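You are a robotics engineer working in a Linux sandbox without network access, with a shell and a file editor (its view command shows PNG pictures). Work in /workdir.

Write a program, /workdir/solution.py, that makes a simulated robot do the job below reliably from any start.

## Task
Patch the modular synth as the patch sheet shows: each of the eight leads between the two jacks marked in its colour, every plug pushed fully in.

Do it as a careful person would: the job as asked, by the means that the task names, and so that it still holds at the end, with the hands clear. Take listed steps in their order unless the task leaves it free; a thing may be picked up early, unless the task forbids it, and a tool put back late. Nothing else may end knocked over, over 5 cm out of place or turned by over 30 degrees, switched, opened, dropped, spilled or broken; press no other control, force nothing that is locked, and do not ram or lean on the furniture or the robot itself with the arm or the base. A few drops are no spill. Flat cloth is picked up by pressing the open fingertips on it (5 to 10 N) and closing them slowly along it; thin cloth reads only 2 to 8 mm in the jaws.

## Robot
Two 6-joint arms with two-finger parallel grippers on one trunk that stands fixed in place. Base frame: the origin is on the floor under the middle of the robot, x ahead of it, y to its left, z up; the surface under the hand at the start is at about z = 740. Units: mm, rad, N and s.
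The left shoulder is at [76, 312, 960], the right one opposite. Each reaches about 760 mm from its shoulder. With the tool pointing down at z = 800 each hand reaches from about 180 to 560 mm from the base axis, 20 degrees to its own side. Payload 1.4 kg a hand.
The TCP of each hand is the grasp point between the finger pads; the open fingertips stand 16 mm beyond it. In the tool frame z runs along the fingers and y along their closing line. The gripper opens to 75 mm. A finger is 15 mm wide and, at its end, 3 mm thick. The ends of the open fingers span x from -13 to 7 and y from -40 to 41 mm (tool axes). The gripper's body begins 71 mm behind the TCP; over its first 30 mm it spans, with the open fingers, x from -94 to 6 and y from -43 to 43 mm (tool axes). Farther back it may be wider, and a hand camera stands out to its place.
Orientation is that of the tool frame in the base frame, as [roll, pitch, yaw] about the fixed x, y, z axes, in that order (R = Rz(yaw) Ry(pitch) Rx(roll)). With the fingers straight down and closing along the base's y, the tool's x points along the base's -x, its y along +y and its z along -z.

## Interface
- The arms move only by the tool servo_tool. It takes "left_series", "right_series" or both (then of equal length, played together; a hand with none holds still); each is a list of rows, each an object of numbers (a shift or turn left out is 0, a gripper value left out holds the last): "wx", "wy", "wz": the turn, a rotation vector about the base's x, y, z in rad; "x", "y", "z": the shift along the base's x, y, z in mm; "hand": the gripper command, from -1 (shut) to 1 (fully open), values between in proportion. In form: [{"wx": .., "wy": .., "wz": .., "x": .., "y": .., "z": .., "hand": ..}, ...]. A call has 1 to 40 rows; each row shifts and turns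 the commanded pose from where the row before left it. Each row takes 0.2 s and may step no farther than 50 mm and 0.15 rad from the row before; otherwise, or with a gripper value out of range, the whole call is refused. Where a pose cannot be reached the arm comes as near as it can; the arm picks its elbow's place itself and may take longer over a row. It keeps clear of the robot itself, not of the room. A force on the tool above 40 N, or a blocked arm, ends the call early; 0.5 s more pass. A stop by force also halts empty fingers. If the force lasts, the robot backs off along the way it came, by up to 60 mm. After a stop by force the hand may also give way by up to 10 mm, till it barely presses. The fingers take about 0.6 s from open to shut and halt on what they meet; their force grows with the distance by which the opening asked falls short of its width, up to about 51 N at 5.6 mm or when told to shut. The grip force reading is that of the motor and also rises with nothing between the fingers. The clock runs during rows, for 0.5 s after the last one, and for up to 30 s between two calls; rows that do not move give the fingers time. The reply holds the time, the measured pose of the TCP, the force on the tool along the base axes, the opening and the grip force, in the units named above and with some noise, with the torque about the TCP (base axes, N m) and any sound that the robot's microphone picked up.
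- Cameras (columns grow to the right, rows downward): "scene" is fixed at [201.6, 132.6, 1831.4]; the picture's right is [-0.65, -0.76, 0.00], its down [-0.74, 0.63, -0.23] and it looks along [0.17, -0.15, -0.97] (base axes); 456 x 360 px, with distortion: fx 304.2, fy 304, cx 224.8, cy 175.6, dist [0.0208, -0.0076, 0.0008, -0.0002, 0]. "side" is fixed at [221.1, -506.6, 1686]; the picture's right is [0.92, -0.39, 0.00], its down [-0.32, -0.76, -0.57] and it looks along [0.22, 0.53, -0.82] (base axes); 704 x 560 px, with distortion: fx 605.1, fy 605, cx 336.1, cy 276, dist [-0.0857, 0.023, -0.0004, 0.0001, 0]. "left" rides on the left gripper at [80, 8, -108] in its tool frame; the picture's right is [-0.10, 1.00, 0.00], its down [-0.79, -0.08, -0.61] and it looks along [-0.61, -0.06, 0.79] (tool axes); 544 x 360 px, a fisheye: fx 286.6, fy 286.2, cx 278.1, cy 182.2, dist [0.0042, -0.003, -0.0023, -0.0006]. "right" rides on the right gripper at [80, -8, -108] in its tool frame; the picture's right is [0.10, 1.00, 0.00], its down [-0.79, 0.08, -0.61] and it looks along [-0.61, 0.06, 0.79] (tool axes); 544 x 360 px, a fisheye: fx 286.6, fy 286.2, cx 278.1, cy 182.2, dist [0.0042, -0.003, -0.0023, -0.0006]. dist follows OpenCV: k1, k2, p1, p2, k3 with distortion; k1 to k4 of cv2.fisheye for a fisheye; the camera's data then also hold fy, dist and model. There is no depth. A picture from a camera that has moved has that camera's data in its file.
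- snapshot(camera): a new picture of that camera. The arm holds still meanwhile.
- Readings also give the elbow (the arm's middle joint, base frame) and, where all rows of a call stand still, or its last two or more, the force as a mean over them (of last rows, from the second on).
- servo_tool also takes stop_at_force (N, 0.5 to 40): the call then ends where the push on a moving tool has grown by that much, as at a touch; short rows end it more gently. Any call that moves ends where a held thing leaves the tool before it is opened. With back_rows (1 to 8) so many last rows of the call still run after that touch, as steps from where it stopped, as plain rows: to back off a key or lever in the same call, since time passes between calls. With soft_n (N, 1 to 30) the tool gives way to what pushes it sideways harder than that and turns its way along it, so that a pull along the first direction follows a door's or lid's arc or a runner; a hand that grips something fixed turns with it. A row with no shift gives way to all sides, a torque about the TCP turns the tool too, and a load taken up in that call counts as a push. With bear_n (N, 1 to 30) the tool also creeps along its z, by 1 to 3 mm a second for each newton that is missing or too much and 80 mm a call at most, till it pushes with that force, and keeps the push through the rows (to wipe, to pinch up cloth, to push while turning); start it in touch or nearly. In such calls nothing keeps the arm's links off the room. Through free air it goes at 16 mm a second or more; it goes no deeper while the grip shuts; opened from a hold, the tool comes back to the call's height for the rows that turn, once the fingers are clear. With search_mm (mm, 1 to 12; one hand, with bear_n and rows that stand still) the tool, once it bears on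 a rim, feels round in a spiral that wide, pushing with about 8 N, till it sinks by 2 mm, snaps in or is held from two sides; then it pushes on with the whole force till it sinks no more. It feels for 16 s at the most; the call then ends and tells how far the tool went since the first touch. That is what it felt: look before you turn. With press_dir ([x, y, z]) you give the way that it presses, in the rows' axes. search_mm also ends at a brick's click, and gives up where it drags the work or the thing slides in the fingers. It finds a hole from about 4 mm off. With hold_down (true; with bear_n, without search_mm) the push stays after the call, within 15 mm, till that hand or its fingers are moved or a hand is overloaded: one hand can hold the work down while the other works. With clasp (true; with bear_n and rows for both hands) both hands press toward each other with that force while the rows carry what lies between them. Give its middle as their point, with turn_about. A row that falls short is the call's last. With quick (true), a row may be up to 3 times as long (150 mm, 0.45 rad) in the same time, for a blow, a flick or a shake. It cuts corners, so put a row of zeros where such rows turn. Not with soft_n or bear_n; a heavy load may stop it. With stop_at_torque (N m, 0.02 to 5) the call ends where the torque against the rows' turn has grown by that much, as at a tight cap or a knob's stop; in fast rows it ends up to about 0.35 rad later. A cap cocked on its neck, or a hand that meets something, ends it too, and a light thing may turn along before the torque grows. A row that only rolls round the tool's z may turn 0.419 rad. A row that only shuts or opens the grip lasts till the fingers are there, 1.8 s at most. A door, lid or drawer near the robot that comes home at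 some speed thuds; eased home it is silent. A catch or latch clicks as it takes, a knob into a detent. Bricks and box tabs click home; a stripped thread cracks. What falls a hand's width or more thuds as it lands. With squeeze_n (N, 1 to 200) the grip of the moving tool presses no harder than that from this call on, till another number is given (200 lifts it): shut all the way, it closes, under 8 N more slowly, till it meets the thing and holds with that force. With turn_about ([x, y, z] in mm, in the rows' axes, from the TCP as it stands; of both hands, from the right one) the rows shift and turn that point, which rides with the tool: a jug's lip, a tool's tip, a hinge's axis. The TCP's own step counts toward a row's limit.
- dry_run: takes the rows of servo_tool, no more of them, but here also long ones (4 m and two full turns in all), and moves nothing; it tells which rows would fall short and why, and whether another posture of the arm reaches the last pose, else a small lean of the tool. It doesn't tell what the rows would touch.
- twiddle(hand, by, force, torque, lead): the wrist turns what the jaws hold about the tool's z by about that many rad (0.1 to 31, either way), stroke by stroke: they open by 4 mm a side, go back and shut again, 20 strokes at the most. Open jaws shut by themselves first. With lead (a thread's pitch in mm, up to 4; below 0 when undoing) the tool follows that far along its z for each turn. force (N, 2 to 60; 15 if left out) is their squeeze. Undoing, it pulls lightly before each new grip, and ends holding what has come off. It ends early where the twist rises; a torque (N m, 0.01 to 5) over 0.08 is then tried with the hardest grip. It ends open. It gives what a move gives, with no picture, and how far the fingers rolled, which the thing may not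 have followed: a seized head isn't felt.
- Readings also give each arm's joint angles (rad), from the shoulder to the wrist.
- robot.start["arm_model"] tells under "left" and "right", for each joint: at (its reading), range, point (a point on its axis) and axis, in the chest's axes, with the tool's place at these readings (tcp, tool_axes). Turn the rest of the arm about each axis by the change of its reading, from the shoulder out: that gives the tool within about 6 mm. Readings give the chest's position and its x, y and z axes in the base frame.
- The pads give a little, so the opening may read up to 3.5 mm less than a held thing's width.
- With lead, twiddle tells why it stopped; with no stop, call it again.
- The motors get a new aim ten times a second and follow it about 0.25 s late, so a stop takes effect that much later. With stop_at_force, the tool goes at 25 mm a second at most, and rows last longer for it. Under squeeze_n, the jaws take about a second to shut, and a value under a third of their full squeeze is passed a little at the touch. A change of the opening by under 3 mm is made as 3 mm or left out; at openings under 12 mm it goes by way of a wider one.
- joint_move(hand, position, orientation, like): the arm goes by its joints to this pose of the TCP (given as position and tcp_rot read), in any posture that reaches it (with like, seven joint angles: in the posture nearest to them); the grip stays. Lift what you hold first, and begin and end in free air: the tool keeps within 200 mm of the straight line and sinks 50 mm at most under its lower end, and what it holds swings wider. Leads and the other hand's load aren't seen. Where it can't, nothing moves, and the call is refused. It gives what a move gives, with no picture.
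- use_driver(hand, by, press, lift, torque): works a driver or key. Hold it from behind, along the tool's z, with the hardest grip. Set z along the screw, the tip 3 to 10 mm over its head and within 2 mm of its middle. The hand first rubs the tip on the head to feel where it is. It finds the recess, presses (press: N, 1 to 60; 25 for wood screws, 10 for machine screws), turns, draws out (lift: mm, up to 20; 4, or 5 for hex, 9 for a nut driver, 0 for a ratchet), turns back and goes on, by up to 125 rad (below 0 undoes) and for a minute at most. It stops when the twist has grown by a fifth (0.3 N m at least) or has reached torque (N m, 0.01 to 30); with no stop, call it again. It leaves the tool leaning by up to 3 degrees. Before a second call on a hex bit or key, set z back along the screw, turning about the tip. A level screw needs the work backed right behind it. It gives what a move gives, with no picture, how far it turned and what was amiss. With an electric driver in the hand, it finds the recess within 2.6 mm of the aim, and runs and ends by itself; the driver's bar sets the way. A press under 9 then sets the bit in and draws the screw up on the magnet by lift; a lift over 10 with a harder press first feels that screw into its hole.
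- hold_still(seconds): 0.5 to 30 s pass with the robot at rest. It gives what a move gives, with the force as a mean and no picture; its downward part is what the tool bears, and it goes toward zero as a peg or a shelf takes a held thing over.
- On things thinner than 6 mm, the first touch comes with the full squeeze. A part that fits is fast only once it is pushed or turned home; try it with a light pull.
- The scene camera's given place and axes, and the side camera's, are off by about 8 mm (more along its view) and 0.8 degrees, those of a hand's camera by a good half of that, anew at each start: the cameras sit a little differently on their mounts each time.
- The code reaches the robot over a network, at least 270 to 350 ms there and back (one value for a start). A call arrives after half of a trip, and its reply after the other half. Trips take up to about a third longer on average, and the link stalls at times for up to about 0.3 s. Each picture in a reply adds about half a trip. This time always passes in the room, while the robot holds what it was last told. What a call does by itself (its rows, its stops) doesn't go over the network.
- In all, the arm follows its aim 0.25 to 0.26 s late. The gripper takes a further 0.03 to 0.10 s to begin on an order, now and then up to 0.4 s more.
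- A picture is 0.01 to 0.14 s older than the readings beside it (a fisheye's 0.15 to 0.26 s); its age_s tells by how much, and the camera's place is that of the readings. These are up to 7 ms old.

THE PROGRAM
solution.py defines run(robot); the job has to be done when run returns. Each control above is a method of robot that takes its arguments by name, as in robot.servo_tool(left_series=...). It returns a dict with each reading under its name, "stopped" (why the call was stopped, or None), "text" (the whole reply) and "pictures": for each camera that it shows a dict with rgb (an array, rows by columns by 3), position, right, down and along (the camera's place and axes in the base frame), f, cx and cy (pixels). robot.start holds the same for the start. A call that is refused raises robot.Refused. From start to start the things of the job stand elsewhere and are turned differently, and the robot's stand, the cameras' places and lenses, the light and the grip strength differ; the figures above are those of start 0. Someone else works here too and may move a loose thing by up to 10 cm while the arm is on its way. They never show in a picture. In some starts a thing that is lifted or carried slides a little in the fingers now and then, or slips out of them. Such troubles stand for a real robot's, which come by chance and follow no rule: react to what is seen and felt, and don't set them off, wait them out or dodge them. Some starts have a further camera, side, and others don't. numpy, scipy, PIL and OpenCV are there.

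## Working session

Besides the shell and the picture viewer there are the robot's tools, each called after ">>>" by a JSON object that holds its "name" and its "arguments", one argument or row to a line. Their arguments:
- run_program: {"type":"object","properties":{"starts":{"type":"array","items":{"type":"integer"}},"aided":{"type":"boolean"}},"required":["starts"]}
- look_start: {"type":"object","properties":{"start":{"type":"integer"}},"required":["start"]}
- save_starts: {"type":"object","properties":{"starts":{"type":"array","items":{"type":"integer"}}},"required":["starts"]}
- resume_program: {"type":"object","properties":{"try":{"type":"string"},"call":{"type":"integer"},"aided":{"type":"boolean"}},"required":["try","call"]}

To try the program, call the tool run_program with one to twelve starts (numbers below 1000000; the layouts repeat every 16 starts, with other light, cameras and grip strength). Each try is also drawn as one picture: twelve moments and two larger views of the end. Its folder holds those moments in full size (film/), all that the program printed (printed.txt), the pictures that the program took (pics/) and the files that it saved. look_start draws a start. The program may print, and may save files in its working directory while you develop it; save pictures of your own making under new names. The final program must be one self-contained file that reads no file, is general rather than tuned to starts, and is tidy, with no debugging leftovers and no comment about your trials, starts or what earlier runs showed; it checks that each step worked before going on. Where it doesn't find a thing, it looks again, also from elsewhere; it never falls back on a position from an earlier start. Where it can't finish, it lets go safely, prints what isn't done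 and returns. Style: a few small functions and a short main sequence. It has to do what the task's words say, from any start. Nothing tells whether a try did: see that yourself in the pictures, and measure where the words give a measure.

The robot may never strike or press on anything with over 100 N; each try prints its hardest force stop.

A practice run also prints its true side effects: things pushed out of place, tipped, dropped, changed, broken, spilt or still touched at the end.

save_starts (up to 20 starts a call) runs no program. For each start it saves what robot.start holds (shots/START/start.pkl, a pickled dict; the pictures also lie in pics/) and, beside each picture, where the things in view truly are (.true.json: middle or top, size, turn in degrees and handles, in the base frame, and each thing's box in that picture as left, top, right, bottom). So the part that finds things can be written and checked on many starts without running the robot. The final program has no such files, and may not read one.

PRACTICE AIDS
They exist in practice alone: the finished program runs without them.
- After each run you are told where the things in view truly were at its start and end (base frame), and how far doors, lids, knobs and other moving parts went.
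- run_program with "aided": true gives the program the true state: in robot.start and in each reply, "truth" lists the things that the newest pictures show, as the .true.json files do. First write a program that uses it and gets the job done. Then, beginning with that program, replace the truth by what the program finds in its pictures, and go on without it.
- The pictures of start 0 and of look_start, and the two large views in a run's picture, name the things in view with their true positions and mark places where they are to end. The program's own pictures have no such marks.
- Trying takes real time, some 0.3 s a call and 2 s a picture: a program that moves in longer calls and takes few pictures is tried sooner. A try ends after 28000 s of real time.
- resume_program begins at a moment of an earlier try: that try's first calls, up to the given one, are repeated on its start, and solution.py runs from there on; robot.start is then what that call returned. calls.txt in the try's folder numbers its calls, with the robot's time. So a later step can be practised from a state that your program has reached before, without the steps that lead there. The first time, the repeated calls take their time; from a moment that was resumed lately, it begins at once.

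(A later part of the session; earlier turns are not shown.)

```bash
cd /workdir; cat src/c_panel.py src/d_plugs.py; cat dev/hook.py dev/mk.sh dev/x0.py dev/s.sh dev/seg.sh
```

```text
# ---------------------------------------------------------------- the hand in its own camera

def nominal_mount(hand):
    s = SIDE[hand]
    R = np.array([[-0.0976 * s, -0.787, -0.6092], [0.9952, -0.0772 * s, -0.0597 * s], [0, -0.612, 0.7908]])
    return np.array([80, 8 * s, -108.0]), Rotation.from_matrix(R).as_matrix()


def fit_mount(hand, pictures):
    """The camera's true place on the gripper, from the outline of the open fingers."""
    z = np.arange(14, -31, -2.0)
    outer = np.interp(-z, [-14, -10, -5, 0, 10, 20, 30], [40.1, 40.8, 41.7, 42.4, 44.4, 48.2, 52.45])
    back = np.interp(-z, [-14, -10, 0, 30], [-7, -11, -18.9, -36.9])
    edges = []
    for s in (1, -1):
        for line, lighter in ((np.c_[7 + 0 * z, s * outer, z], s), (np.c_[back, s * 37.5 + 0 * z, z], -s)):
            edges += [(*p, *a, 0, lighter, 0) for p, a in zip(line, unit(np.gradient(line, axis=0)))]
        edges += [(x, s * 37.5, 16, 1, 0, 0, 0, -s, 0.5) for x in (-3, 0, 3)]
        edges += [(7, s * 38.6, 16, 0, 1, 0, 0, 0, 1)] * 4
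    X, along, lighter = np.split(np.array(edges), 3, axis=1)
    view = View(dict(pictures[0], rgb=np.max([p['rgb'] for p in pictures], axis=0)), *nominal_mount(hand))
    fit_regions(view, np.r_[X + 2 * lighter, X + 5 * lighter, X - 1.2 * lighter],
                np.repeat([1, 1, -1], len(X)), view.t, 7, 0.01)
    met, seen = fit_edges(view, X, along, lighter, 10, 0.01, (4, 3, 2, 2))
    return (view.t, view.R) if met > 0.6 * seen else None


def gripper_mask(view, opening):
    """Marks the pixels that the fingers and the gripper's body hide; the view is in tool axes."""
    clear = np.zeros(view.grey.shape, np.float32)
    clear[3:300, 3:-3] = 1
    for s in (1, -1):
        outline = [(7, 16, 3), (-5, 16, 2), (7, 0, 6), (7, -20, 12), (-31, -20, 8), (7, -40, 23), (7, -62, 30),
                   (-60, -50, 20)]
        corners = np.array([(x, s * (opening / 2 + y), z) for x, z, thick in outline for y in (0, thick)])
        cv2.fillConvexPoly(clear, cv2.convexHull(view.project(corners).astype(np.int32)), 0)
    cv2.fillConvexPoly(clear, cv2.convexHull(view.project(np.array(
        [(x, y, z) for x in (8, -60) for y in (-55, 55) for z in (-58, -80)])).astype(np.int32)), 0)
    return cv2.erode(clear, np.ones((3, 3)))


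# ---------------------------------------------------------------- the synth's panel

MODULE = 55.0
ROWS = (-44.6, -10.5)
DARK_MODULES = (1, 4)
NUT = 2.0


def module_tone(y):
    return np.where(np.isin((3 * MODULE - y) // MODULE, DARK_MODULES), -1.0, 1.0)


def panel_regions():
    """Points of the panel and of its black front wall, with their tone."""
    x, y = grid([-59, -51, -38, -33, -23, -18, -3, 6, 15, 51, 59], (np.arange(48) - 23.5) * MODULE / 8)
    tone = module_tone(y) * np.where((x > -54) & (x < -28), -1, 1)
    wall_y, wall_z = grid(np.arange(-154, 155, 14.0), [-4, -14, -30])
    return (np.r_[np.c_[x, y, 0 * x], np.c_[0 * wall_y - 65, wall_y, wall_z]], np.r_[tone, -np.ones(len(wall_y))])


def panel_edges():
    """Points on the panel's edges, each with the edge's direction and its lighter side."""
    edges = []
    for y in np.add.outer((np.arange(6) - 2.5) * MODULE, np.arange(-21, 22, 6)).ravel():
        tone = module_tone(y)
        edges += [(-27.5, y, 0, 0, 1, 0, tone, 0, 0), (-54.7, y, 0, 0, 1, 0, -tone, 0, 0)]
        if tone > 0:
            edges.append((-63.05, y, 0, 0, 1, 0, 1, 0, 0))
    for y in MODULE * np.array([-3, -2, -1, 1, 2, 3]):
        lighter = np.sign(module_tone(y + 1) - module_tone(y - 1)) if abs(y) < 150 else -np.sign(y)
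        edges += [(x, y, 0, 1, 0, 0, 0, lighter, 0) for x in np.r_[-61, -58, -23:61:5]]
    return np.split(np.array(edges, float), 3, axis=1)


def search_panel(view, xs, height, slope, scale):
    """Rough place and axes of the panel, or of its drawing, wherever it is in the picture."""
    X, tone = panel_regions()
    X, tone = scale * X[X[:, 2] == 0][::5], tone[X[:, 2] == 0][::5]
    image = np.dstack([cv2.GaussianBlur(view.grey, (0, 0), 2), view.clear])
    places = np.stack(grid(xs, np.arange(-330, 331, 9.0), [height]), 1)
    found = []
    for yaw in np.radians(np.arange(-30, 31, 4)):
        axes = about(2, yaw) @ about(1, -slope)
        values = sample(image, view.project(places[:, None] + X @ axes.T))
        likeness = correlation(values[..., 0], tone, values[..., 1] > 0.99)
        found.append((likeness.max(), places[likeness.argmax()], axes))
    return max(found, key=lambda f: f[0])[1:]


def register(view, frame, shift, lean, scale=1.0):
    """Moves the view's camera to where the panel in that frame says it is; tells whether that worked."""
    place, axes = frame
    t0, R0 = view.t, view.R
    X, tone = panel_regions()
    used = (X[:, 2] == 0) | (scale == 1)
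    points, along, lighter = panel_edges()
    fit_regions(view, place + scale * X[used] @ axes.T, tone[used], view.t + 130 * view.R[:, 2], shift, lean)
    view.met, seen = fit_edges(view, place + scale * points @ axes.T, along @ axes.T, lighter @ axes.T, shift, lean)
    if view.met < max(70, 0.35 * seen, min(7 * norm(view.t - t0), 120)):
        view.t, view.R, view.met = t0, R0, 0
    return view.met > 0


def locate_panel(view, xs, height, slope=0.0, scale=1.0):
    """The frame of the panel, or of its drawing, as this view's camera sees it; None if it doesn't."""
    place, axes = search_panel(view, xs, height, slope, scale)
    t0, R0 = view.t, view.R
    register(view, (place, axes), 12, 0.05, scale)
    back, t = R0 @ view.R.T, view.t
    view.t, view.R = t0, R0
    return (t0 + back @ (place - t), back @ axes) if view.met > 120 else None


def jack_place(jack):
    row, column = jack
    return np.array([ROWS[row], (5.5 - column) * MODULE / 2, NUT])


# ---------------------------------------------------------------- colours and the patch sheet

CHROMA = {'red': (1.0, 0.55), 'orange': (0.52, 0.82), 'yellow': (0.05, 1.1), 'green': (-0.74, 0.14),
          'blue': (-0.42, -0.72), 'purple': (0.34, -0.52), 'pink': (0.46, -0.04)}
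COLOURS = (*CHROMA, 'black')
SHEET_SLOPE, SHEET_SCALE = np.radians(60), 1.195


def chroma(rgb):
    r, g, b = np.moveaxis(np.log(rgb + 12), -1, 0)
    return np.stack([r - g, (r + g) / 2 - b], -1)


def likeness_to(colour, tint):
    """0 for no trace of the colour, 1 for its full strength."""
    aim = np.array(CHROMA[colour])
    along = tint @ unit(aim)
    across = np.abs(tint @ unit([aim[1], -aim[0]]))
    return along / norm(aim) * np.clip(2 - across / (0.07 + 0.16 * np.abs(along)), 0, 1)


def read_sheet(view, frame):
    """The two jacks of each colour, as (row, column); None unless every mark is plain to see."""
    place, axes = frame
    jacks = [(row, column) for row in (0, 1) for column in range(12)]
    ring = heading(np.arange(12) * np.pi / 6)
    dots = SHEET_SCALE * np.array([jack_place(j) * [1, 1, 0] for j in jacks])[:, None]
    inner, middle, outer = (view.project(place + (dots + r * ring) @ axes.T) for r in (2.0, 3.8, 7.6))
    if sample(view.clear, outer).min() < 0.5:
        return None
    rim = np.median(sample(view.rgb, outer), 1)
    white = np.median(chroma(rim[np.argsort(-rim.sum(1))[:12]]), 0)
    tint = chroma(sample(view.rgb, inner).mean(1)) - white
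    marks = {colour: likeness_to(colour, tint) for colour in CHROMA}
    marks['black'] = (np.median(sample(view.grey, outer), 1) - sample(view.grey, middle).mean(1)) * (norm(tint) < 0.3)
    patch = {}
    for colour, strength in marks.items():
        order = np.argsort(-strength)
        if strength[order[1]] < max(0.25, 1.4 * strength[order[2]]):
            return None
        patch[colour] = sorted(jacks[i] for i in order[:2])
    return patch if len({j for pair in patch.values() for j in pair}) == 2 * len(COLOURS) else None


# ---------------------------------------------------------------- plugs in pictures

PIN = 14.0
MIDDLE = 24.0
UNKNOWN = 0.3
SYNTH_SHARES = {'black': [(-182, 182)], 'orange': [(-180, -166), (166, 180)]}
Plug = namedtuple('Plug', 'middle axis score')


def covered(view, X):
    """Marks the pixels of a solid that these points fill."""
    mask = np.zeros_like(view.clear)
    uv = view.project(X).astype(int)
    uv = uv[(uv >= 0).all(1) & (uv < mask.shape[::-1]).all(1)]
    mask[uv[:, 1], uv[:, 0]] = 1
    return cv2.morphologyEx(mask, cv2.MORPH_CLOSE, np.ones((13, 13)))


def colour_map(bench, view, colour):
    """How much each pixel looks like a loose part of that lead; zero where the background could not tell."""
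    rgb = cv2.GaussianBlur(view.rgb, (0, 0), 0.6)
    if colour == 'black':
        light = rgb.mean(2)
        around = cv2.morphologyEx(light, cv2.MORPH_CLOSE, np.ones((27, 27)))
        like = np.clip((0.85 - light / (around + 1)) / 0.45, 0, 1) * (norm(chroma(rgb) - view.white) < 0.25)
    else:
        like = np.clip(1.4 * likeness_to(colour, chroma(rgb) - view.white) - 0.25, 0, 1)
    broad = cv2.dilate(cv2.erode(np.float32(like > 0.3), np.ones((27, 27))), np.ones((61, 61)))
    known = view.clear * (1 - broad)
    alike = [((-67, a, -51), (67, b, 3)) for a, b in SYNTH_SHARES.get(colour, [])]
    alike += [(jack_place(j) - [6, 6, 0], jack_place(j) + [6, 6, 30]) for j in bench.filled_jacks(colour)]
    for low, high in alike:
        known *= 1 - covered(view, bench.place(np.stack(grid(*np.linspace(low, high, 60).T), 1)))
    return ((like - UNKNOWN) * known).astype(np.float32)


def plug_pattern():
    """Points around a plug's outline: length from the tip, offset to the side, weight, shift with the view."""
    parts = [([16, 20, 24, 28, 32], [-3.6, 3.6], 0.8, 0), ([15.2], [-3, 0, 3], 0.3, 1), ([39, 44, 50], [0], 0.3, 0),
             ([16, 20, 24, 28, 32], [-6.5, 6.5], -0.6, 0), ([12.6], [-3.2, 3.2], -0.3, 1),
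             ([4, 9], [0], -0.2, 1), ([40, 45], [-5.2, 5.2], -0.3, -1)]
    return np.array([(s, t, w / len(ss) / len(ts), k) for ss, ts, w, k in parts for s in ss for t in ts]).T / [
        [1], [1], [1.4], [1]]


PATTERN = plug_pattern()


def plug_score(sights, middle, axis):
    """How well plugs with these middles and axes (toward the tip) fit the (view, colour map) pairs; at most 1."""
    length, aside, weight, shift = PATTERN
    total = 0
    for view, image in sights:
        ray = unit(middle - view.t)
        across = np.cross(axis, ray)
        bulge = 4 * np.abs((axis * ray).sum(-1)) / np.maximum(norm(across), 0.3)
        ahead = MIDDLE - length + shift * bulge[..., None]
        X = middle[..., None, :] + ahead[..., None] * axis[..., None, :] + aside[:, None] * unit(across)[..., None, :]
        total = total + sample(image, view.project(X)) @ weight
    return total / len(sights)


def refine_plug(sights, middle, axis, shift=2.0, lean=0.15):
    """The best fit near a guess. One view leaves the plug's distance and its lean toward the camera as they are."""
    ray = unit(middle - sights[0][0].t)
    along = np.outer(ray, ray)
    free, swing = (np.eye(3), np.eye(3)) if len(sights) > 1 else (np.eye(3) - along, along)

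    def plugs(x):
        return middle + x[..., :3] @ free, turn(x[..., 3:] @ swing) @ axis

    def score(x):
        middles, axes = plugs(x)
        sunk = TABLE + 1 - middles[:, 2] - np.minimum(MIDDLE * axes[:, 2], -10 * axes[:, 2] - 3)
        doubt = 0.02 * np.maximum(sunk, 0) if len(sights) > 1 else 0.015 * (1 - axes @ axis) / lean ** 2
        return plug_score(sights, middles, axes) - doubt

    best, value = maximise(score, [shift] * 3 + [lean] * 3, 8, 150)
    return Plug(*plugs(best), value)


def laid_flat(plug, view):
    """The plug that lies flat on the table and looks the same in this view."""
    ends = view.at_height(view.project(plug.middle + np.outer([0, 10], plug.axis)), TABLE + 4.5)
    return Plug(ends[0], unit(ends[1] - ends[0]), plug.score)


def find_plugs(sights, allowed):
    """The plugs that these sights show, the best first. With one sight they are taken to lie on the table."""
    view, image = sights[0]
    heights, slopes = ([4.5], [0]) if len(sights) == 1 else (np.arange(3, 78, 4), [0, 22, 45, 68, 88])
    rows, columns = np.nonzero(cv2.blur(image, (3, 3)) > 0.2)
    middles = np.concatenate([view.at_height(np.c_[columns, rows], TABLE + z) for z in heights])
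    middles = middles[allowed(middles)]
    if len(middles) == 0:
        return []
    thick = sum(sample(cv2.GaussianBlur(m, (0, 0), 2.5) - cv2.GaussianBlur(m, (0, 0), 9), v.project(middles))
                for v, m in sights)
    middles = middles[np.argsort(-thick)[:8000]]
    middles = middles[np.sort(np.unique(middles // 2.5, axis=0, return_index=True)[1])[:800]]
    axes = np.concatenate([np.cos(s) * heading(np.linspace(0, 2 * np.pi, int(1 + 24 * np.cos(s)), False))
                           - np.sin(s) * UP for s in np.radians(slopes)])
    scores = np.stack([plug_score(sights, middles, axis + 0 * middles) for axis in axes], 1)
    fits, plugs = [], []
    for _ in range(6):
        i, j = np.unravel_index(scores.argmax(), scores.shape)
        fits.append(refine_plug(sights, middles[i], axes[j]))
        scores[norm(middles - fits[-1].middle) < 8] = scores[i] = -1
    for fit in sorted(fits, key=lambda plug: -plug.score):
        pixels = [view.project(plug.middle + np.outer(np.arange(-22, 15, 4), plug.axis)) for plug in plugs]
        apart = 7 * view.focal[0] / norm(fit.middle - view.t)
        if fit.score > 0.5 and all(norm(line - view.project(fit.middle)).min() > apart for line in pixels):
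            flat = len(sights) == 1 or (fit.middle[2] < TABLE + 8 and abs(fit.axis[2]) < 0.17)
            plugs.append(laid_flat(fit, view) if flat else fit)
    return plugs[:2]


def held_tip(views, mount, tip, axis):
    """The tip of a held plug in tool axes, from the dark outline that all these views share; and its contrast."""
    camera = View(views[0].picture, *mount)
    image = np.log(np.max([view.rgb.min(2) for view in views], axis=0) + 20)
    outline = [(13.3, y, -1, 0) for y in (-3.6, -3, -2.4, 2.4, 3, 3.6)] + [(0, 0, -1, 0)] * 2
    outline += [(s, k * 1.7, 0, k) for s in (3, 6, 9, 12) for k in (-1, 1)] + [(14.3, k * 4.4, 0, k) for k in (-1, 1)]
    X, outward = np.moveaxis(np.reshape(outline, (-1, 2, 2)) @ [-axis, [0, 1, 0]], 1, 0)
    along, aside = grid(np.arange(-9, 9, 0.1), np.arange(-1.5, 1.5, 0.1))
    tips = tip * [1, 0, 1] + np.outer(along, axis) + np.outer(aside, [0, 1, 0])
    contrast = sum(k * sample(image, camera.project(tips[:, None] + X + k * d * outward))
                   for k in (1, -1) for d in (0.3, 0.7)).mean(1) / 2
    return tips[contrast.argmax()], contrast.max()


def held_plug(views, poses, tip, axis, ray, doubt):
    """The tip and axis of a held plug in tool axes, and how clearly these views from the side show its pin.

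    The tip lies on the ray, and the axis is off by about doubt. Each view but the first has a tool pose, and is
    compared with those before it."""
    depth, swing = grid(np.arange(-10, 10, 0.25), np.radians(np.arange(-27, 28, 1.5)))
    tips, axes = tip + np.outer(depth, ray), about(1, swing) @ axis
    length, aside = grid([1, 3, 5, 7, 9, 11], [-2.7, -1, 1, 2.7])
    images = [view.rgb / view.rgb.mean() for view in views]
    total = -0.01 * (swing / doubt) ** 2
    for i, (view, (p, R)) in enumerate(zip(views[1:], poses), 1):
        window = np.ix_(*[np.clip(np.arange(-60, 60) + int(c), 0, size - 1)
                          for c, size in zip(view.project(p + R @ tip)[::-1], view.grey.shape)])
        change = np.min([np.abs(images[i] - np.median(images[i][window] / (earlier[window] + 1e-3)) * earlier).mean(2)
                         for earlier in images[:i]], axis=0)
        change = np.minimum(change / 0.25, 1) - 0.4
        for finger in np.swapaxes(finger_points(9)[:70].reshape(-1, 2, 5, 3), 0, 1):
            hull = cv2.convexHull(view.project(carried(p, R, finger.reshape(-1, 3))).round().astype(np.int32))
            cv2.polylines(cv2.fillConvexPoly(change, hull, 0), [hull], True, 0, 2)
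        ends, ways = p + tips @ R.T, axes @ R.T
        across = unit(np.cross(ways, ends - view.t))
        X = ends[:, None] - length[:, None] * ways[:, None] + aside[:, None] * across[:, None]
        total = total + sample(change, view.project(X)) @ np.sign(2 - np.abs(aside)) / 12 / len(poses)
    best = total.argmax()
    return tips[best], axes[best], total[best]

# ================================================================ development hooks
import pickle, time, sys
np.set_printoptions(precision=2, suppress=True, linewidth=200)
LOG = open('log.pk', 'wb'); T0 = time.time()
def rec(kind, **kw):
    pickle.dump((kind, Proxy.n, kw), LOG); LOG.flush()
def pack(r):
    r = {k: v for k, v in r.items() if k not in ('arm_model',)}
    if 'pictures' in r:
        r['pictures'] = {c: dict(p, rgb=cv2.imencode('.png', p['rgb'])[1]) for c, p in r['pictures'].items() if c in SIDE}
    return r
class Proxy:
    n = 0; t = 0; truth = None
    def __init__(s, robot):
        s.robot, s.start, s.Refused = robot, robot.start, robot.Refused; rec('start', r=pack(robot.start))
    def __getattr__(s, name):
        def f(**kw):
            r = getattr(s.robot, name)(**kw); Proxy.n += 1; Proxy.t = r.get('time', Proxy.t)
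            if name == 'snapshot': Proxy.truth = r.get('truth')
            rec('call', name=name, kw=kw, r=pack(r))
            if r.get('stopped') and 'as was asked' not in r['stopped']: say('STOP', r['stopped'][:150])
            if r.get('heard'): say('heard', r['heard'])
            return r
        return f
TXT = open('notes.txt', 'w')
def say(*a):
    print(f'[{Proxy.n} {Proxy.t:.0f}s]', *[round(float(x), 2) if isinstance(x, (float, np.floating)) else x for x in a], file=TXT, flush=True)
def truth(c): return [(t['centre'], t.get('tilt')) for t in Proxy.truth or [] if t['name'].startswith(c) and 'plug' in t['name']]
def state(b):
    return dict(synth=b.synth, sheet=b.sheet, patch=b.patch, plugged=set(b.plugged), edge=b.edge, span=b.span, seen=dict(b.seen), arms={h: dict(offset=a.offset, mount=a.mount, white=a.white) for h, a in b.arms.items()})
_look = Bench.look
def look(self, arm, *a, **k):
    o = arm.offset.copy(); v = _look(self, arm, *a, **k)
    p, R, _ = forward(arm.hand, v.joints + o); p1, R1 = arm.tool_of(v)
    rec('look', hand=arm.hand, t=v.t, R=v.R, met=v.met, opening=float(arm.read('opening')), moved=p1 - p, state=state(self), caller=sys._getframe(1).f_code.co_name)
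    return v
Bench.look = look
_run = run
def run(robot):
    try: _run(Proxy(robot))
    except Exception:
        import traceback; say(traceback.format_exc()[-900:]); print("EXC")
    finally: say('end', 'real', time.time() - T0)
#!/bin/bash
# mk.sh [experiment.py] : builds solution.py with the development hooks
cd /workdir; cat src/[a-z]_*.py $1 dev/hook.py > solution.py; python -m pyflakes solution.py 2>/dev/null | head; python -c "import ast;ast.parse(open('solution.py').read())"
ONLY = COLOURS; STEPS = 8; ROUNDS = 2; CALLS = 1750; SPIN = 1; CORD = ()
import time as _t; _r = np.random.default_rng(int(_t.time() * 1000) % 100000)
FIRST = {c: int(_r.integers(2)) for c in COLOURS}; FIRST['black'] = 0
RELAY = set(_r.choice(COLOURS, 1).tolist())
#!/bin/bash
# s.sh run start : main events only
/workdir/dev/n.sh $1 $2 | grep -E "check synth|take |DONE|SETBACK|STOP|relocate|end real|Error|File|heard [^s]" | sed -E 's/^\[([0-9]+) [0-9]+s\]/\1/; s/SETBACK/!!/; s/DONE [a-z]+ \(.*\) /ok /; s/take //; s/\(([01]), ([0-9]+)\)/\1.\2/; s/ True//' | cut -c1-110 | tr '\n' ';' ; echo
#!/bin/bash
# seg.sh run start from to [grep]
/workdir/dev/n.sh $1 $2 | awk -v a=$3 -v b=$4 '{n=substr($1,2)+0; if(n>=a&&n<=b) print}' | sed -E 's/^\[([0-9]+) [0-9]+s\]/\1/; s/(\.[0-9])[0-9]/\1/g' | grep -E "${5:-.}" | cut -c1-170
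```

```bash
cd /workdir; cp -r src src_ctx8; cat dev/n.sh dev/t70.py dev/t68.py; dev/s.sh 25 1; dev/s.sh 25 5
```

```text
#!/bin/bash
# n.sh run start : compact notes
sed -E 's/array\(//g; s/np\.float64\(([^)]*)\)/\1/g; s/np\.int64\(([^)]*)\)/\1/g; s/\.0([],) ])/\1/g; s/([0-9])\.([], ])/\1\2/g; s/ +/ /g; s/\[ /[/g; s/ \]/]/g; s/\]\)/]/g; s/ ,/,/g' /workdir/runs/$(printf %03d $1)_start$2/notes.txt
from t66 import *
# poses and forces of calls a..b
L=Log(sys.argv[1]); a,b_=int(sys.argv[2]),int(sys.argv[3]); b=bench_at(L,a)
for n in range(a,b_+1):
    c=L.calls[n]
    if c['name']!='servo_tool': continue
    h='left' if 'left_series' in c['kw'] else 'right'; r=c['r']; st=L.looks[max(m for m in L.looks if m<=n)]['state']
    q=inverse(h,*rpose(r,h))[0]+st['arms'][h]['offset']; p,R,_=forward(h,q)
    X=carried(p,R,hand_points(r[h+'_opening'])); g=b.room(X)
    print(n,h[0],len(c['kw'][h+'_series']),'loc',b.local(p).round(),'az',round(np.degrees(np.arctan2(R[1,0],R[0,0]))),'z',R[:,2].round(1),'F',np.round(r[h+'_force']),'o',r[h+'_opening'],'gap',g.min().round(),hand_points(10)[g.argmin()].round(),(r.get('stopped') or '')[:60])
import re,subprocess,sys,glob
# one line per take: grasp, measuring rounds, pecks
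def lines(r,s): return subprocess.run(['/workdir/dev/n.sh',str(r),str(s)],capture_output=True,text=True).stdout.splitlines()
r=int(sys.argv[1]); least=int(sys.argv[2]) if len(sys.argv)>2 else 0
for d in sorted(glob.glob(f'/workdir/runs/{r:03d}_start*'),key=lambda d:int(d.split('start')[-1])):
    s=d.split('start')[-1]
    if len(sys.argv)>3 and s not in sys.argv[3].split(','): continue
    cur=None; filled={}; last=''
    for l in lines(r,s):
        m=re.match(r'\[(\d+) \d+s\] (\w+) ?(.*)',l)
        if not m: continue
        n,k,t=int(m[1]),m[2],m[3]
        if k=='found':
            m=re.match(r'\w+ \[\(\[.*?\], (\S+), (\S+),',t); fo=f'{m[1]}/{m[2]}' if m else ''
        if k=='take':
            m=re.match(r'(\w+) (\w)\w+ \((\d), (\d+)\)',t); c=m[1]; cur=[n,f"{s}:{n} {c[:3]} {m[2]} {'FB'[int(m[3])]}{m[4]}{'*' if c in filled else ''} {fo}"]
        elif cur is None: continue
        elif k=='opening':
            m=re.match(r'(\S+) tip .* slant (\S+) cost.*short (\S+) \S+(?: twist (\S+))?',t); cur[1]+=f" o{m[1]} s{float(m[2]):.0f}"+(f" t{float(m[4]):.0f}" if m[4] and abs(float(m[4]))>8 else '')
        elif k=='held':
            m=re.match(r'(\S+) (\S+) (\S+) \[.*?(\d+)\] \[.*?(\d+)\]',t); cur[1]+=f" |h{float(m[1]):.0f},{float(m[3]):.2f}"+(f" own{m[4]}" if int(m[4])<100 else '')+(f" side{m[5]}" if int(m[5])<100 else '')
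        elif k=='side':
            m=re.match(r'(\S+) (\S+) (\S+) tilt (\S+)',t); cur[1]+=f" d{float(m[1]):.1f} a{float(m[2]):.0f} c{float(m[3]):.2f}"
        elif k=='push' and last=='hover': cur[1]+=' P'
        elif k=='upright': cur[1]+=' U'
        elif k in('DONE','SETBACK') and 'nudge' not in t:
            if k=='DONE': filled[c]=1
            if n-cur[0]>=least or k!='DONE': print(cur[1],n-cur[0],'ok' if k=='DONE' else t.split('] ')[-1][-18:])
            cur=None
        last=k
37 red left 0.1 [-12 153];98 ok;103 red right 1.2 [-30 -77];130 !! next_step ['red'] the plug cannot be brought to the jack as it is held;144 red left 1.2 [-44 -104];207 ok;210 yellow right 1.4 [-98 -308];344 STOP stopped in row 3 (right hand): the force on the tool passed its limit at 40 N (the readings are from ;344 !! next_step ['yellow'] a move was stopped;439 heard pop;440 !! next_step ['yellow'] the plug did not snap in;441 !! lay_down ['yellow'] there is no place to lay the plug;448 check synth 222 [-0.21 -0.67 -0.28];460 !! next_step ['yellow'] the plug did not snap in;468 yellow left 1.4 [-44 54];576 ok;587 yellow left 0.2 [102 13];598 !! next_step ['yellow'] the plug was missed;604 check synth 227 [-0.55 0.17 0.05];613 yellow left 0.2 [93 10];620 STOP stopped in row 8 (left hand): the force on the tool passed its limit at 42 N (the readings are from a;620 !! next_step ['yellow'] a move was stopped;628 yellow left 0.2 [94 10];687 !! next_step ['yellow'] the hole was not found;699 check synth 218 [3.18 -0.34 0.62];705 yellow left 0.2 [-47 49];771 ok;774 orange right 0.0 [151 -396];843 ok;848 orange left 1.5 [-75 -17];938 ok;940 green left 1.6 [-121 159];1001 ok;1006 green left 0.3 [-51 -34];1105 ok;1107 blue left 1.8 [67 365];1120 !! next_step ['blue'] the plug was missed;1127 blue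 left 1.8 [60 362];1203 ok;1208 relocate blue right;1235 blue right 0.5 [-78 -112];1326 ok;1328 purple right 0.7 [-90 -166];1396 ok;1402 purple right 1.9 [-71 87];1429 !! next_step ['purple'] the plug cannot be brought to the jack as it is held;1444 purple right 1.9 [-89 -85];1580 !! next_step ['purple'] the hole was not found;1592 check synth 203 [-3.37 -0.51 1.45];1596 purple right 1.9 [-57 -85];1608 !! next_step ['purple'] the plug was missed;1615 purple right 1.9 [-87 -75];1682 STOP stopped in row 3 (right hand): the arm was blocked; the commanded pose is now the measured one;1682 !! nudge [] a move was stopped;1700 !! next_step ['purple'] the lead did not stay in the fingers;1706 check synth 202 [-4.33 0.86 0.81];1710 purple right 1.9 [-34 -24];1716 !! next_step ['purple'] the plug is no longer there;1725 purple right 1.9 [-27 -37];1737 !! next_step ['purple'] the plug was missed;1742 check synth 198 [-2.98 -1.02 1.17];1748 purple right 1.9 [-37 -69];1817 ok;1818 end real 5068.39;
36 red left 0.1 [-81 11];107 ok;111 red left 1.2 [-55 -43];232 ok;235 yellow right 0.2 [-135 -404];317 ok;322 yellow left 1.4 [-85 19];418 ok;421 relocate orange right;447 orange right 1.5 [-59 -135];516 ok;522 orange left 0.0 [-62 -5];708 !! next_step ['orange'] the hole was not found;723 orange left 0.0 [-70 96];906 !! next_step ['orange'] the hole was not found;919 check synth 206 [-15.57 -1.51 3.22];923 orange left 0.0 [-40 107];991 ok;993 green left 0.3 [66 192];1056 ok;1061 green right 1.6 [-59 -72];1135 ok;1138 blue left 0.5 [177 247];1221 ok;1226 blue right 1.8 [-30 -5];1294 ok;1296 purple right 1.9 [-131 -56];1363 ok;1372 purple right 0.7 [-23 -13];1400 !! next_step ['purple'] the plug cannot be brought to the jack as it is held;1414 purple right 0.7 [-50 -80];1505 !! next_step ['purple']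 the plug cannot be brought to the jack as it is held;1519 check synth 199 [-0.4 -0.93 2.23];1524 purple right 0.7 [-45 -74];1535 !! next_step ['purple'] the plug was missed;1542 purple right 0.7 [-36 -64];1569 !! next_step ['purple'] the plug cannot be brought to the jack as it is held;1583 check synth 201 [-0.49 -0.51 1.57];1588 purple right 0.7 [-41 -82];1747 !! next_step ['purple'] the hole was not found;1759 end real 4765.34;
```

```bash
cd /workdir; dev/seg.sh 25 1 205 470 | cut -c1-150
```

```text
207 DONE red (1, 2) True
207 calibrate [-0.0 -0.2 0] -0 [-2.2 -0.1 0.7 4.7 0.4 0.2 2.5 -0.3 -0.2 -0.5 0.2 -2.7] [16, 11]
210 found yellow [([344, -292, 744], 68, 0, 0.8), ([380, -307, 744], 68, 0, 0.7)] [([339, -302, 745], 90), ([376, -319, 745], 90)]
210 take yellow right (1, 4) [-98 -308]
212 met 0
214 closer [-1.6 -0.0 -0.1] 0.5 0.9
216 closer [0.3 -0.8 0.0] 0 0.9
218 down 6.8 1.7 [-1.3 1 2.8] -0.0
219 down 2.8 0.2 [-0.8 0.4 2.4] -0.0
220 down 1.7 -0.0 [-4.3 -3.2 7.7] -0.0
222 opening 8.5 tip [16.8 0 28.8] slant 54.5 cost 1.0 way [0 0 -1] short 1.7 16 twist 0.0
226 plan (1, 4) right az 29.4 lean 54.5 cost 0.8
239 held 0.3 -0.2 0.5 [71, 75, 140] [183, 184, 183, 181] 239.2
239 side -8.7 3 0.2 tilt 3 [([527, -28, 838], 2), ([418, -12, 755], 53)]
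239 plan (1, 4) right az 29.4 lean 55.5 cost 1.2
241 hover [-0.7 -0.9 3.5]
243 hover [-0.3 1.4 2.9]
245 hover [-0.0 -0.0 1.5]
248 push 136 [0.4 0.1 -0.1] cmd [0 0 -4.5] felt [0.5 0.3 5.8] [([540, -13, 815], 1)]
250 push 140 [0.4 0.1 -0.2] cmd [0 0 -9] felt [-3.2 -1.3 12.9] [([540, -13, 815], 1)]
256 hover [-0.8 -0.7 0.8]
258 hover [-0.4 -1.3 1.9]
260 hover [0.6 -0.7 3.4]
262 hover [-0.4 -0.5 2.6]
265 push 136 [0.0 0.2 -0.1] cmd [0 0 -4.5] felt [-1.8 -1 6.7] [([539, -13, 815], 1)]
267 push 139 [0.0 0.3 -0.1] cmd [0 0 -9] felt [-4.8 -2.9 13.8] [([539, -13, 815], 1)]
273 hover [-2.0 -0.2 1.6]
275 hover [-0.7 -0.9 2.2]
277 hover [-0.7 -1.0 2.2]
279 hover [0.1 0.7 2.7]
282 push 139 [-0.9 -0.1 -0.2] cmd [0 0 -4.5] felt [-1.7 -0.8 8.1] [([538, -14, 815], 1)]
284 push 141 [-1.0 -0.1 -0.2] cmd [0 0 -9] felt [-2.2 -0.4 12.1] [([538, -14, 815], 2)]
289 plan (1, 4) right az 29.4 lean 55.5 cost 1.2
302 held 0.6 -0.9 0.5 [0, 121, 128] [144, 144, 144, 140] 252.0
302 side 8.2 4.5 0.3 tilt 6.5 [([541, -17, 831], 1), ([418, -14, 755], 52)]
302 plan (1, 4) right az 29.4 lean 60 cost 2.2
304 hover [-2.0 -0.4 1.8]
306 hover [-0.4 0.7 4.0]
308 hover [1.0 1.3 3.6]
310 hover [1.1 0.8 2.8]
313 push 112 [0.1 -0.8 -3.6] cmd [0 0 -4.5] felt [-0.2 -1.3 4.5] [([530, -19, 813], 5)]
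315 push 94 [2.6 -1.4 -4.8] cmd [-0.0 -0.3 -9] felt [3.3 2.3 7.9] [([530, -19, 812], 5)]
317 push 0 [1.5 -3.5 -9.5] cmd [0.9 0.3 -13.5] felt [6.1 3.1 7.9] [([530, -19, 810], 5)]
319 push 87 [2.6 -1.1 -7.5] cmd [2.7 1.2 -18] felt [2.6 0.9 14.2] [([530, -19, 810], 5)]
323 upright 20.0
326 regrip [-0.2 -1.7 1.0]
328 regrip [-0.5 -0.8 0.4]
331 push 119 [-0.4 -0.4 -7.1] cmd [0 0 -4.5] felt [2.2 1.8 7] [([533, -18, 810], 3)]
333 push 128 [-0.4 -0.4 -7.8] cmd [0.6 0.5 -9] felt [1.6 -0.4 10.7] [([533, -18, 809], 3)]
335 push 119 [-0.5 -0.4 -8.3] cmd [1.1 0.4 -13.5] felt [0.3 -0.2 16.7] [([533, -18, 808], 3)]
337 push 122 [-0.6 -0.4 -9.2] cmd [1.2 0.3 -18] felt [-3.1 -1.2 18.4] [([533, -18, 807], 3)]
339 push 117 [-0.6 -0.4 -9.6] cmd [0.3 0 -22.5] felt [-1.2 0.4 23.1] [([533, -18, 807], 3)]
341 push 120 [-0.8 -0.4 -10.5] cmd [-0.0 0.1 -27] felt [-1.3 -0.5 25.2] [([533, -18, 806], 3)]
343 push 114 [-0.9 -0.6 -11.6] cmd [-0.4 -0.0 -31.5] felt [0.7 0.8 27.1] [([533, -18, 805], 3)]
344 STOP stopped in row 3 (right hand): the force on the tool passed its limit at 40 N (the readings are from after the stop); the commanded pose is n
344 heard snap
344 SETBACK next_step ['yellow'] a move was stopped
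347 calibrate [0.1 0.3 0] 0.0 [-2.3 -0.1 0.8 4.6 0.4 0.3 2.5 -0.2 -0.2 -0.5 0.2 -2.8] [18, 15]
353 upright 20.0
356 regrip [1.3 1.9 5.3]
358 regrip [0.1 0.6 -0.6]
361 push 210 [0.2 -0.3 -8.0] cmd [0 0 -4.5] felt [-3.3 2.7 4.2] []
363 push 208 [0.2 -0.3 -8.1] cmd [-0.9 0.8 -9] felt [2.5 -2.6 13.4] []
365 push 211 [0.2 -0.3 -8.1] cmd [-0.2 0.0 -13.5] felt [-3 2 14.6] []
367 push 206 [0.2 -0.2 -8.1] cmd [-1.1 0.6 -18] felt [0.6 -0.4 19.3] []
369 push 210 [0.1 -0.2 -8.1] cmd [-0.9 0.5 -22.5] felt [-0.3 0.9 20.8] []
371 push 205 [0.2 -0.2 -8.1] cmd [-1.0 0.7 -27] felt [3.1 -1.4 26.4] []
377 regrip [-6.2 2.2 -8.8]
379 regrip [-2.5 -0.6 -2.2]
381 regrip [-2.1 -0.3 -4.0]
383 regrip [3.2 -0.9 3.5]
387 push 214 [-1.5 0.7 -9.3] cmd [0 0 -4.5] felt [3.5 -2.2 6.2] []
389 push 206 [-1.5 0.7 -9.3] cmd [1.0 -0.6 -9] felt [-5.8 3 5.5] []
391 push 212 [-1.5 0.6 -9.4] cmd [-0.6 0.2 -13.5] felt [-2 1.8 11] []
393 push 208 [-1.5 0.7 -9.4] cmd [-1.2 0.7 -18] felt [1.3 -0.8 15.7] []
395 push 211 [-1.6 0.6 -9.4] cmd [-0.9 0.5 -22.5] felt [1.8 -2.4 20.2] []
397 push 210 [-1.6 0.6 -9.4] cmd [-0.3 -0.1 -27] felt [1.8 -1.8 23.8] []
399 push 215 [-1.6 0.6 -9.4] cmd [0.1 -0.7 -31.5] felt [-0.3 0.2 25.7] []
401 push 209 [-1.6 0.6 -9.4] cmd [0.0 -0.6 -36] felt [-1.5 0.6 28.2] []
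403 push 215 [-1.5 0.6 -9.4] cmd [-0.3 -0.4 -40.5] felt [0.4 0 31.9] []
409 regrip [-5.6 4.0 -11.1]
411 regrip [-3.6 1.3 -4.4]
413 regrip [1.1 -1.3 3.8]
415 regrip [-0.6 1.2 -3.8]
419 push 210 [1.5 -0.9 -7.4] cmd [0 0 -4.5] felt [-2 1.9 2.4] []
421 push 204 [1.4 -1.0 -7.3] cmd [-0.6 0.5 -9] felt [3.1 -2.1 10.2] []
423 push 211 [1.4 -0.9 -7.4] cmd [0.3 -0.0 -13.5] felt [2.5 -1.7 14.3] []
425 push 206 [1.4 -1.0 -7.4] cmd [1.0 -0.5 -18] felt [-2 1.5 17] []
427 push 210 [1.4 -0.9 -7.4] cmd [0.4 -0.1 -22.5] felt [-1.6 0 20.2] []
429 push 203 [1.4 -1 -7.4] cmd [0 -0.1 -27] felt [2.1 -1.7 25.2] []
431 push 210 [1.4 -0.8 -7.4] cmd [0.6 -0.6 -31.5] felt [1 -0.8 27.4] []
433 push 199 [1.3 -0.9 -7.4] cmd [0.9 -0.8 -36] felt [-0.8 1.2 28.8] []
435 push 210 [1.4 -0.8 -7.5] cmd [0.6 -0.5 -40.5] felt [2.5 -2.2 35] []
439 heard pop
440 SETBACK next_step ['yellow'] the plug did not snap in
441 SETBACK lay_down ['yellow'] there is no place to lay the plug
448 check synth 222 [-0.2 -0.6 -0.2]
448 calibrate [0.4 -0.9 0] -0.0 [-2.2 0.1 0.5 4.8 0.4 0.2 2.4 -0.2 -0.2 -0.5 0.2 -2.8] [20, 15]
454 upright 20.0
457 regrip [-1.7 1.6 1.3]
459 regrip [0.2 0.6 -0]
460 SETBACK next_step ['yellow'] the plug did not snap in
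463 calibrate [-0 -0 0] -0 [-2.2 0.1 0.5 4.8 0.4 0.2 2.4 -0.2 -0.2 -0.5 0.2 -2.8] [20, 15]
465 met 170 []
468 met 149 [0.7]
468 found yellow [([456, -2, 744], -61, 0, 0.7), ([432, 63, 744], 41, 0, 0.6)] [([441, 49, 745], 90), ([461, -19, 746], 84)]
468 take yellow left (1, 4) [-44 54]
```

```bash
cd /workdir; dev/seg.sh 25 5 520 712 'take|opening|plan|held|side|push|SETB|upright|found' | sed -E 's/cmd \[[^]]*\] //' | cut -c1-130; echo; dev/seg.sh 25 5 860 925 'take|opening|plan|held|side|push|SETB|upright|found' | sed -E 's/cmd \[[^]]*\] //' | cut -c1-130
```

```text
522 found orange [([413, 21, 749], -126, 18, 0.8)] [([531, 29, 803], 1), ([413, 18, 748], 73)]
522 take orange left (0, 0) [-62 -5]
536 opening 8.4 tip [15.1 0 30.3] slant 50.0 cost 6.1 way [0.2 0.2 -0.9] short 3.6 37 twist 32.8
538 plan (0, 0) left az -17.7 lean 50.0 cost 0.3
551 held -4 0.1 0.6 [212, 209, 206] [162, 164, 161, 162] 240.4
551 side -2 9 0.5 tilt 9 [([530, 29, 803], 0), ([493, 163, 834], 12)]
551 plan (0, 0) left az -17.7 lean 57.0 cost 2.2
562 push 156 [-0.6 -0.7 1.3] felt [1.8 -0.9 4.7] [([494, 161, 817], 5)]
564 push 150 [-0.9 -0.6 1.3] felt [-5.1 1.3 13.2] [([494, 161, 817], 6)]
575 push 152 [2.1 -0.1 1.3] felt [-3.9 2.1 11.6] [([498, 161, 817], 8)]
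586 push 146 [-3.6 -0.1 1.3] felt [1.7 -0.6 4.6] [([492, 162, 817], 8)]
588 push 149 [-2.8 -0.1 1.1] felt [-0.6 -0.1 9.4] [([492, 162, 817], 8)]
593 plan (0, 0) left az -17.7 lean 57.0 cost 2.2
606 held 0.2 0.1 0.6 [210, 199, 200] [180, 179, 181, 183] 250.6
606 side -0.7 0 0.1 tilt 2 [([530, 29, 803], 0), ([492, 163, 832], 8)]
607 plan (0, 0) left az -17.7 lean 57.0 cost 2.2
620 held 0.2 0.1 0.6 [213, 206, 196] [142, 143, 142, 144] 251.2
620 side -1.7 7.5 0.4 tilt 9.5 [([530, 29, 803], 0), ([492, 161, 831], 8)]
620 plan (0, 0) left az -17.7 lean 60.5 cost 5.0
631 push 0 [-0.9 -1.2 -2.5] felt [-4.1 0 8.9] [([495, 158, 815], 4)]
633 push 0 [-2.7 -1.1 -4.4] felt [0.8 0.2 9.2] [([495, 158, 815], 4)]
648 push 100 [-1.8 0.8 -0.1] felt [0.4 0.3 5.9] [([502, 157, 815], 5)]
650 push 89 [-3.8 0.9 -0.2] felt [-4.8 2 15.1] [([503, 156, 815], 6)]
665 push 88 [-1.0 -2.0 -0.1] felt [-2.8 1.9 7.9] [([507, 154, 815], 7)]
667 push 89 [-2.0 -1.9 -0.1] felt [-2.1 0.7 10.6] [([507, 154, 815], 7)]
682 push 0 [-0.0 0 -2.1] felt [1.7 -1 3.7] [([504, 155, 815], 7)]
684 push 0 [-1.7 0.4 -4.2] felt [3 -0.8 6.5] [([504, 155, 815], 7)]
686 push 101 [-4.7 0.1 -0.0] felt [3.8 -0.3 10.5] [([504, 155, 815], 8)]
701 push 87 [-2.5 -1.4 -0.2] felt [1.9 -0.1 4.3] [([505, 155, 815], 8)]
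703 push 89 [-3.9 0.4 -0.3] felt [-4.5 1.4 14.8] [([505, 155, 815], 8)]
708 SETBACK next_step ['orange'] the hole was not found

862 push 148 [-3.0 -1.1 0.2] felt [0.1 1.4 6.3] [([493, 161, 817], 9)]
864 push 157 [-5.1 -0.5 0.3] felt [2.1 -1.1 4.9] [([492, 161, 817], 9)]
866 push 155 [-5.3 -0.3 0.3] felt [4.4 -0.3 10.7] [([492, 161, 816], 10)]
877 push 148 [1.9 -0.6 0.2] felt [-2.1 1.4 5.2] [([498, 161, 817], 9)]
879 push 158 [0.9 -0.0 0.4] felt [-9 2.3 18] [([498, 161, 817], 9)]
894 push 133 [-2 2.1 -2.2] felt [3.7 -0.5 1.2] [([494, 163, 814], 9)]
896 push 130 [-5.8 3.4 -3.3] felt [5 0.2 6] [([494, 163, 812], 9)]
898 push 135 [-7.4 2.2 -3.9] felt [3.2 -0.7 10.4] [([494, 164, 812], 10)]
900 push 130 [-9.7 6.5 -4.0] felt [-1.6 0.3 18] [([494, 163, 811], 9)]
906 SETBACK next_step ['orange'] the hole was not found
923 found orange [([405, 123, 748], 106, 11, 0.8)] [([513, 27, 803], 0), ([406, 122, 746], 78)]
923 take orange left (0, 0) [-40 107]
```

```bash
cd /workdir/dev; python t68.py 25 | grep -E '\*| t-?[0-9]' | sed -E 's/ own[0-9]+//g; s/ side[0-9]+//g; s/ P( P)*/ P/g' | cut -c1-150
```

```text
1:103 red r B2* -120/27 o8.5 s58 t31 |h-1,0.48 d-1.2 a12 c0.47 27 jack as it is held
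1:144 red l B2* -119/26 o7.8 s60 |h-0,0.42 d6.0 a-3 c0.78 P U 63 ok
1:587 yel l F2* 29/26 o1.4 s34 t27 11 he plug was missed
1:613 yel l F2* -99/37 7 a move was stopped
1:628 yel l F2* -118/15 o9.5 s54 t35 |h-9,0.18 d-6.2 a2 c0.09 |h-9,0.36 d-7.5 a8 c0.09 |h-4,0.30 d-10.0 a-4 c0.07 59 hole was not found
1:705 yel l F2* -109/4 o8.5 s58 |h1,0.47 d3.2 a0 c0.51 P U 66 ok
1:848 ora l B5* -170/32 o8.5 s58 t29 |h-4,0.44 d4.0 a0 c0.54 P U 90 ok
1:1006 gre l F3* 175/43 o8.5 s61 |h-0,0.37 d2.0 a-2 c0.44 P U 99 ok
1:1107 blu l B8 -110/0 o0 s55 t36 13 he plug was missed
1:1127 blu l B8 -104/0 o8.5 s54 t20 |h2,0.25 d-2.2 a3 c0.71 P U 76 ok
1:1235 blu r F5* -124/11 o8.2 s60 |h-1,0.53 d1.5 a0 c0.53 P U 91 ok
1:1402 pur r B9* 146/26 o8.5 s58 t-31 |h-3,0.55 d2.8 a9 c0.60 27 jack as it is held
1:1444 pur r B9* -93/10 o8.5 s52 |h-2,0.47 d-7.5 a10 c0.42 P |h1,0.47 d-0.2 a3 c0.26 P 136 hole was not found
1:1596 pur r B9* -87/12 o0 s51 12 he plug was missed
1:1615 pur r B9* -97/0 o8.5 s54 |h-2,0.18 d4.0 a4 c0.16 |h-2,0.16 d5.0 a6 c0.30 P 85 tay in the fingers
1:1710 pur r B9* -58/0 6 is no longer there
1:1725 pur r B9* -35/0 o0 s54 12 he plug was missed
1:1748 pur r B9* -32/0 o8.5 s58 |h3,0.44 d-1.5 a2 c0.60 P U 69 ok
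5:111 red l B2* -176/42 o8.6 s61 |h-3,0.59 d1.0 a-3 c0.70 P U 121 ok
5:322 yel l B4* -174/30 o8.6 s60 t29 |h-3,0.59 d1.8 a0 c0.55 P U 96 ok
5:522 ora l F0* -126/18 o8.4 s50 t33 |h-4,0.64 d-2.0 a9 c0.50 P |h0,0.66 d-0.8 a0 c0.12 |h0,0.65 d-1.8 a8 c0.46 P 186 hole was not found
5:723 ora l F0* 109/0 o8.6 s55 t-21 |h-0,0.48 d-5.8 a9 c0.58 P |h1,0.56 d-0.2 a2 c0.38 P 183 hole was not found
5:923 ora l F0* 106/11 o7.8 s54 t-20 |h2,0.48 d1.2 a3 c0.38 P U 68 ok
5:1061 gre r B6* -123/25 o8.4 s61 t33 |h2,0.58 d2.2 a0 c0.51 P U 74 ok
5:1226 blu r B8* -145/49 o8.6 s60 |h-0,0.64 d5.0 a-3 c0.58 P U 68 ok
5:1372 pur r F7* -134/48 o8.2 s49 |h0,0.38 d-5.8 a21 c0.38 28 jack as it is held
5:1414 pur r F7* -86/16 o8.2 s56 |h-3,0.57 d3.8 a4 c0.40 P |h-0,0.55 d-1.5 a9 c0.32 91 jack as it is held
5:1524 pur r F7* -78/23 o7 s48 11 he plug was missed
5:1542 pur r F7* -77/22 o7.8 s48 |h1,0.46 d-3.8 a20 c0.44 27 jack as it is held
5:1588 pur r F7* -74/13 o8.4 s52 |h-2,0.48 d-5.2 a3 c0.37 P |h-0,0.47 d-1.5 a6 c0.40 P 159 hole was not found
7:134 red l B2* 116/0 o8.6 s54 t-13 |h-1,0.53 d0.5 a2 c0.68 P U 76 ok
7:287 yel l B4* 140/33 o8.4 s59 |h-2,0.51 d2.5 a0 c0.39 P U 60 ok
7:464 ora l B5* 171/37 o8.4 s56 |h-2,0.43 d2.2 a-2 c0.59 P U 97 ok
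7:626 gre l F3* -177/37 o8.6 s61 |h-0,0.43 d1.5 a-2 c0.53 P U 67 ok
7:852 blu r F5* -138/31 o8.4 s61 |h0,0.28 d6.2 a-2 c0.34 P U 62 ok
7:990 pur r B9* 177/48 o8.6 s60 |h-1,0.45 d3.5 a-3 c0.70 P U 58 ok
7:1128 bla r B10* -179/45 o8.4 s61 |h-3,0.56 d1.0 a-3 c0.57 P U 65 ok
7:1263 pin r B11* -162/45 o8.6 s60 t26 |h4,0.39 d1.5 a4 c0.50 34  is not to be seen
7:1312 pin r B11* -100/0 o8.4 s54 |h5,0.38 d-1.5 a3 c0.51 P |h0,0.35 d-1.2 a0 c0.36 P 77 hole was not found
7:1406 pin r B11* -95/6 o8.4 s52 |h-0,0.40 d-4.5 a9 c0.68 30  is not to be seen
7:1451 pin r B11* -98/7 o8.4 s52 |h-0,0.41 d0.8 a6 c0.70 P U 64 ok
10:134 red l B2* -126/30 o8.6 s57 |h-2,0.51 d0.2 a0 c0.54 P |h-0,0.51 d-0.2 a0 c0.43 P U 161 ok
10:364 yel r B4* 144/41 o8.5 s61 |h-1,0.64 d1.0 a-3 c0.35 P U 66 ok
10:508 ora r F0 108/0 o8.5 s58 t-19 |h1,0.75 d0.8 a2 c0.53 P U 60 ok
10:573 ora l B5* 166/52 o8.5 s57 |h-1,0.58 d6.5 a-2 c0.67 P U 97 ok
10:739 gre r F3* 156/42 o8.6 s60 |h1,0.63 d2.0 a-4 c0.49 P U 60 ok
10:936 blu r F5* -136/32 o8.6 s60 |h-1,0.71 d2.2 a-2 c0.50 P U 62 ok
10:1069 pur r B9* 130/31 o0 s61 t-27 11 he plug was missed
10:1089 pur l B9* 113/27 o8.3 s58 t-30 |h-7,0.47 d2.8 a8 c0.48 P 50  is not to be seen
10:1154 pur r B9* 131/40 o8.6 s49 |h-0,0.53 d3.2 a-4 c0.62 P U 64 ok
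10:1220 bla r F8 93/0 o8.6 s59 t-24 |h2,0.85 |h2,0.74 d1.2 a-3 c0.56 P U 79 ok
10:1311 bla l B10* 123/29 o8.6 s59 t-30 |h-1,0.64 d4.8 a3 c0.44 P |h-0,0.59 d0.0 a3 c0.35 P U 143 ok
10:1530 pin r B11* 152/43 o8.3 s61 t-26 |h3,0.44 d-10.0 a-3 c0.58 P |h1,0.49 d-0.5 a6 c0.47 P U 131 ok
```

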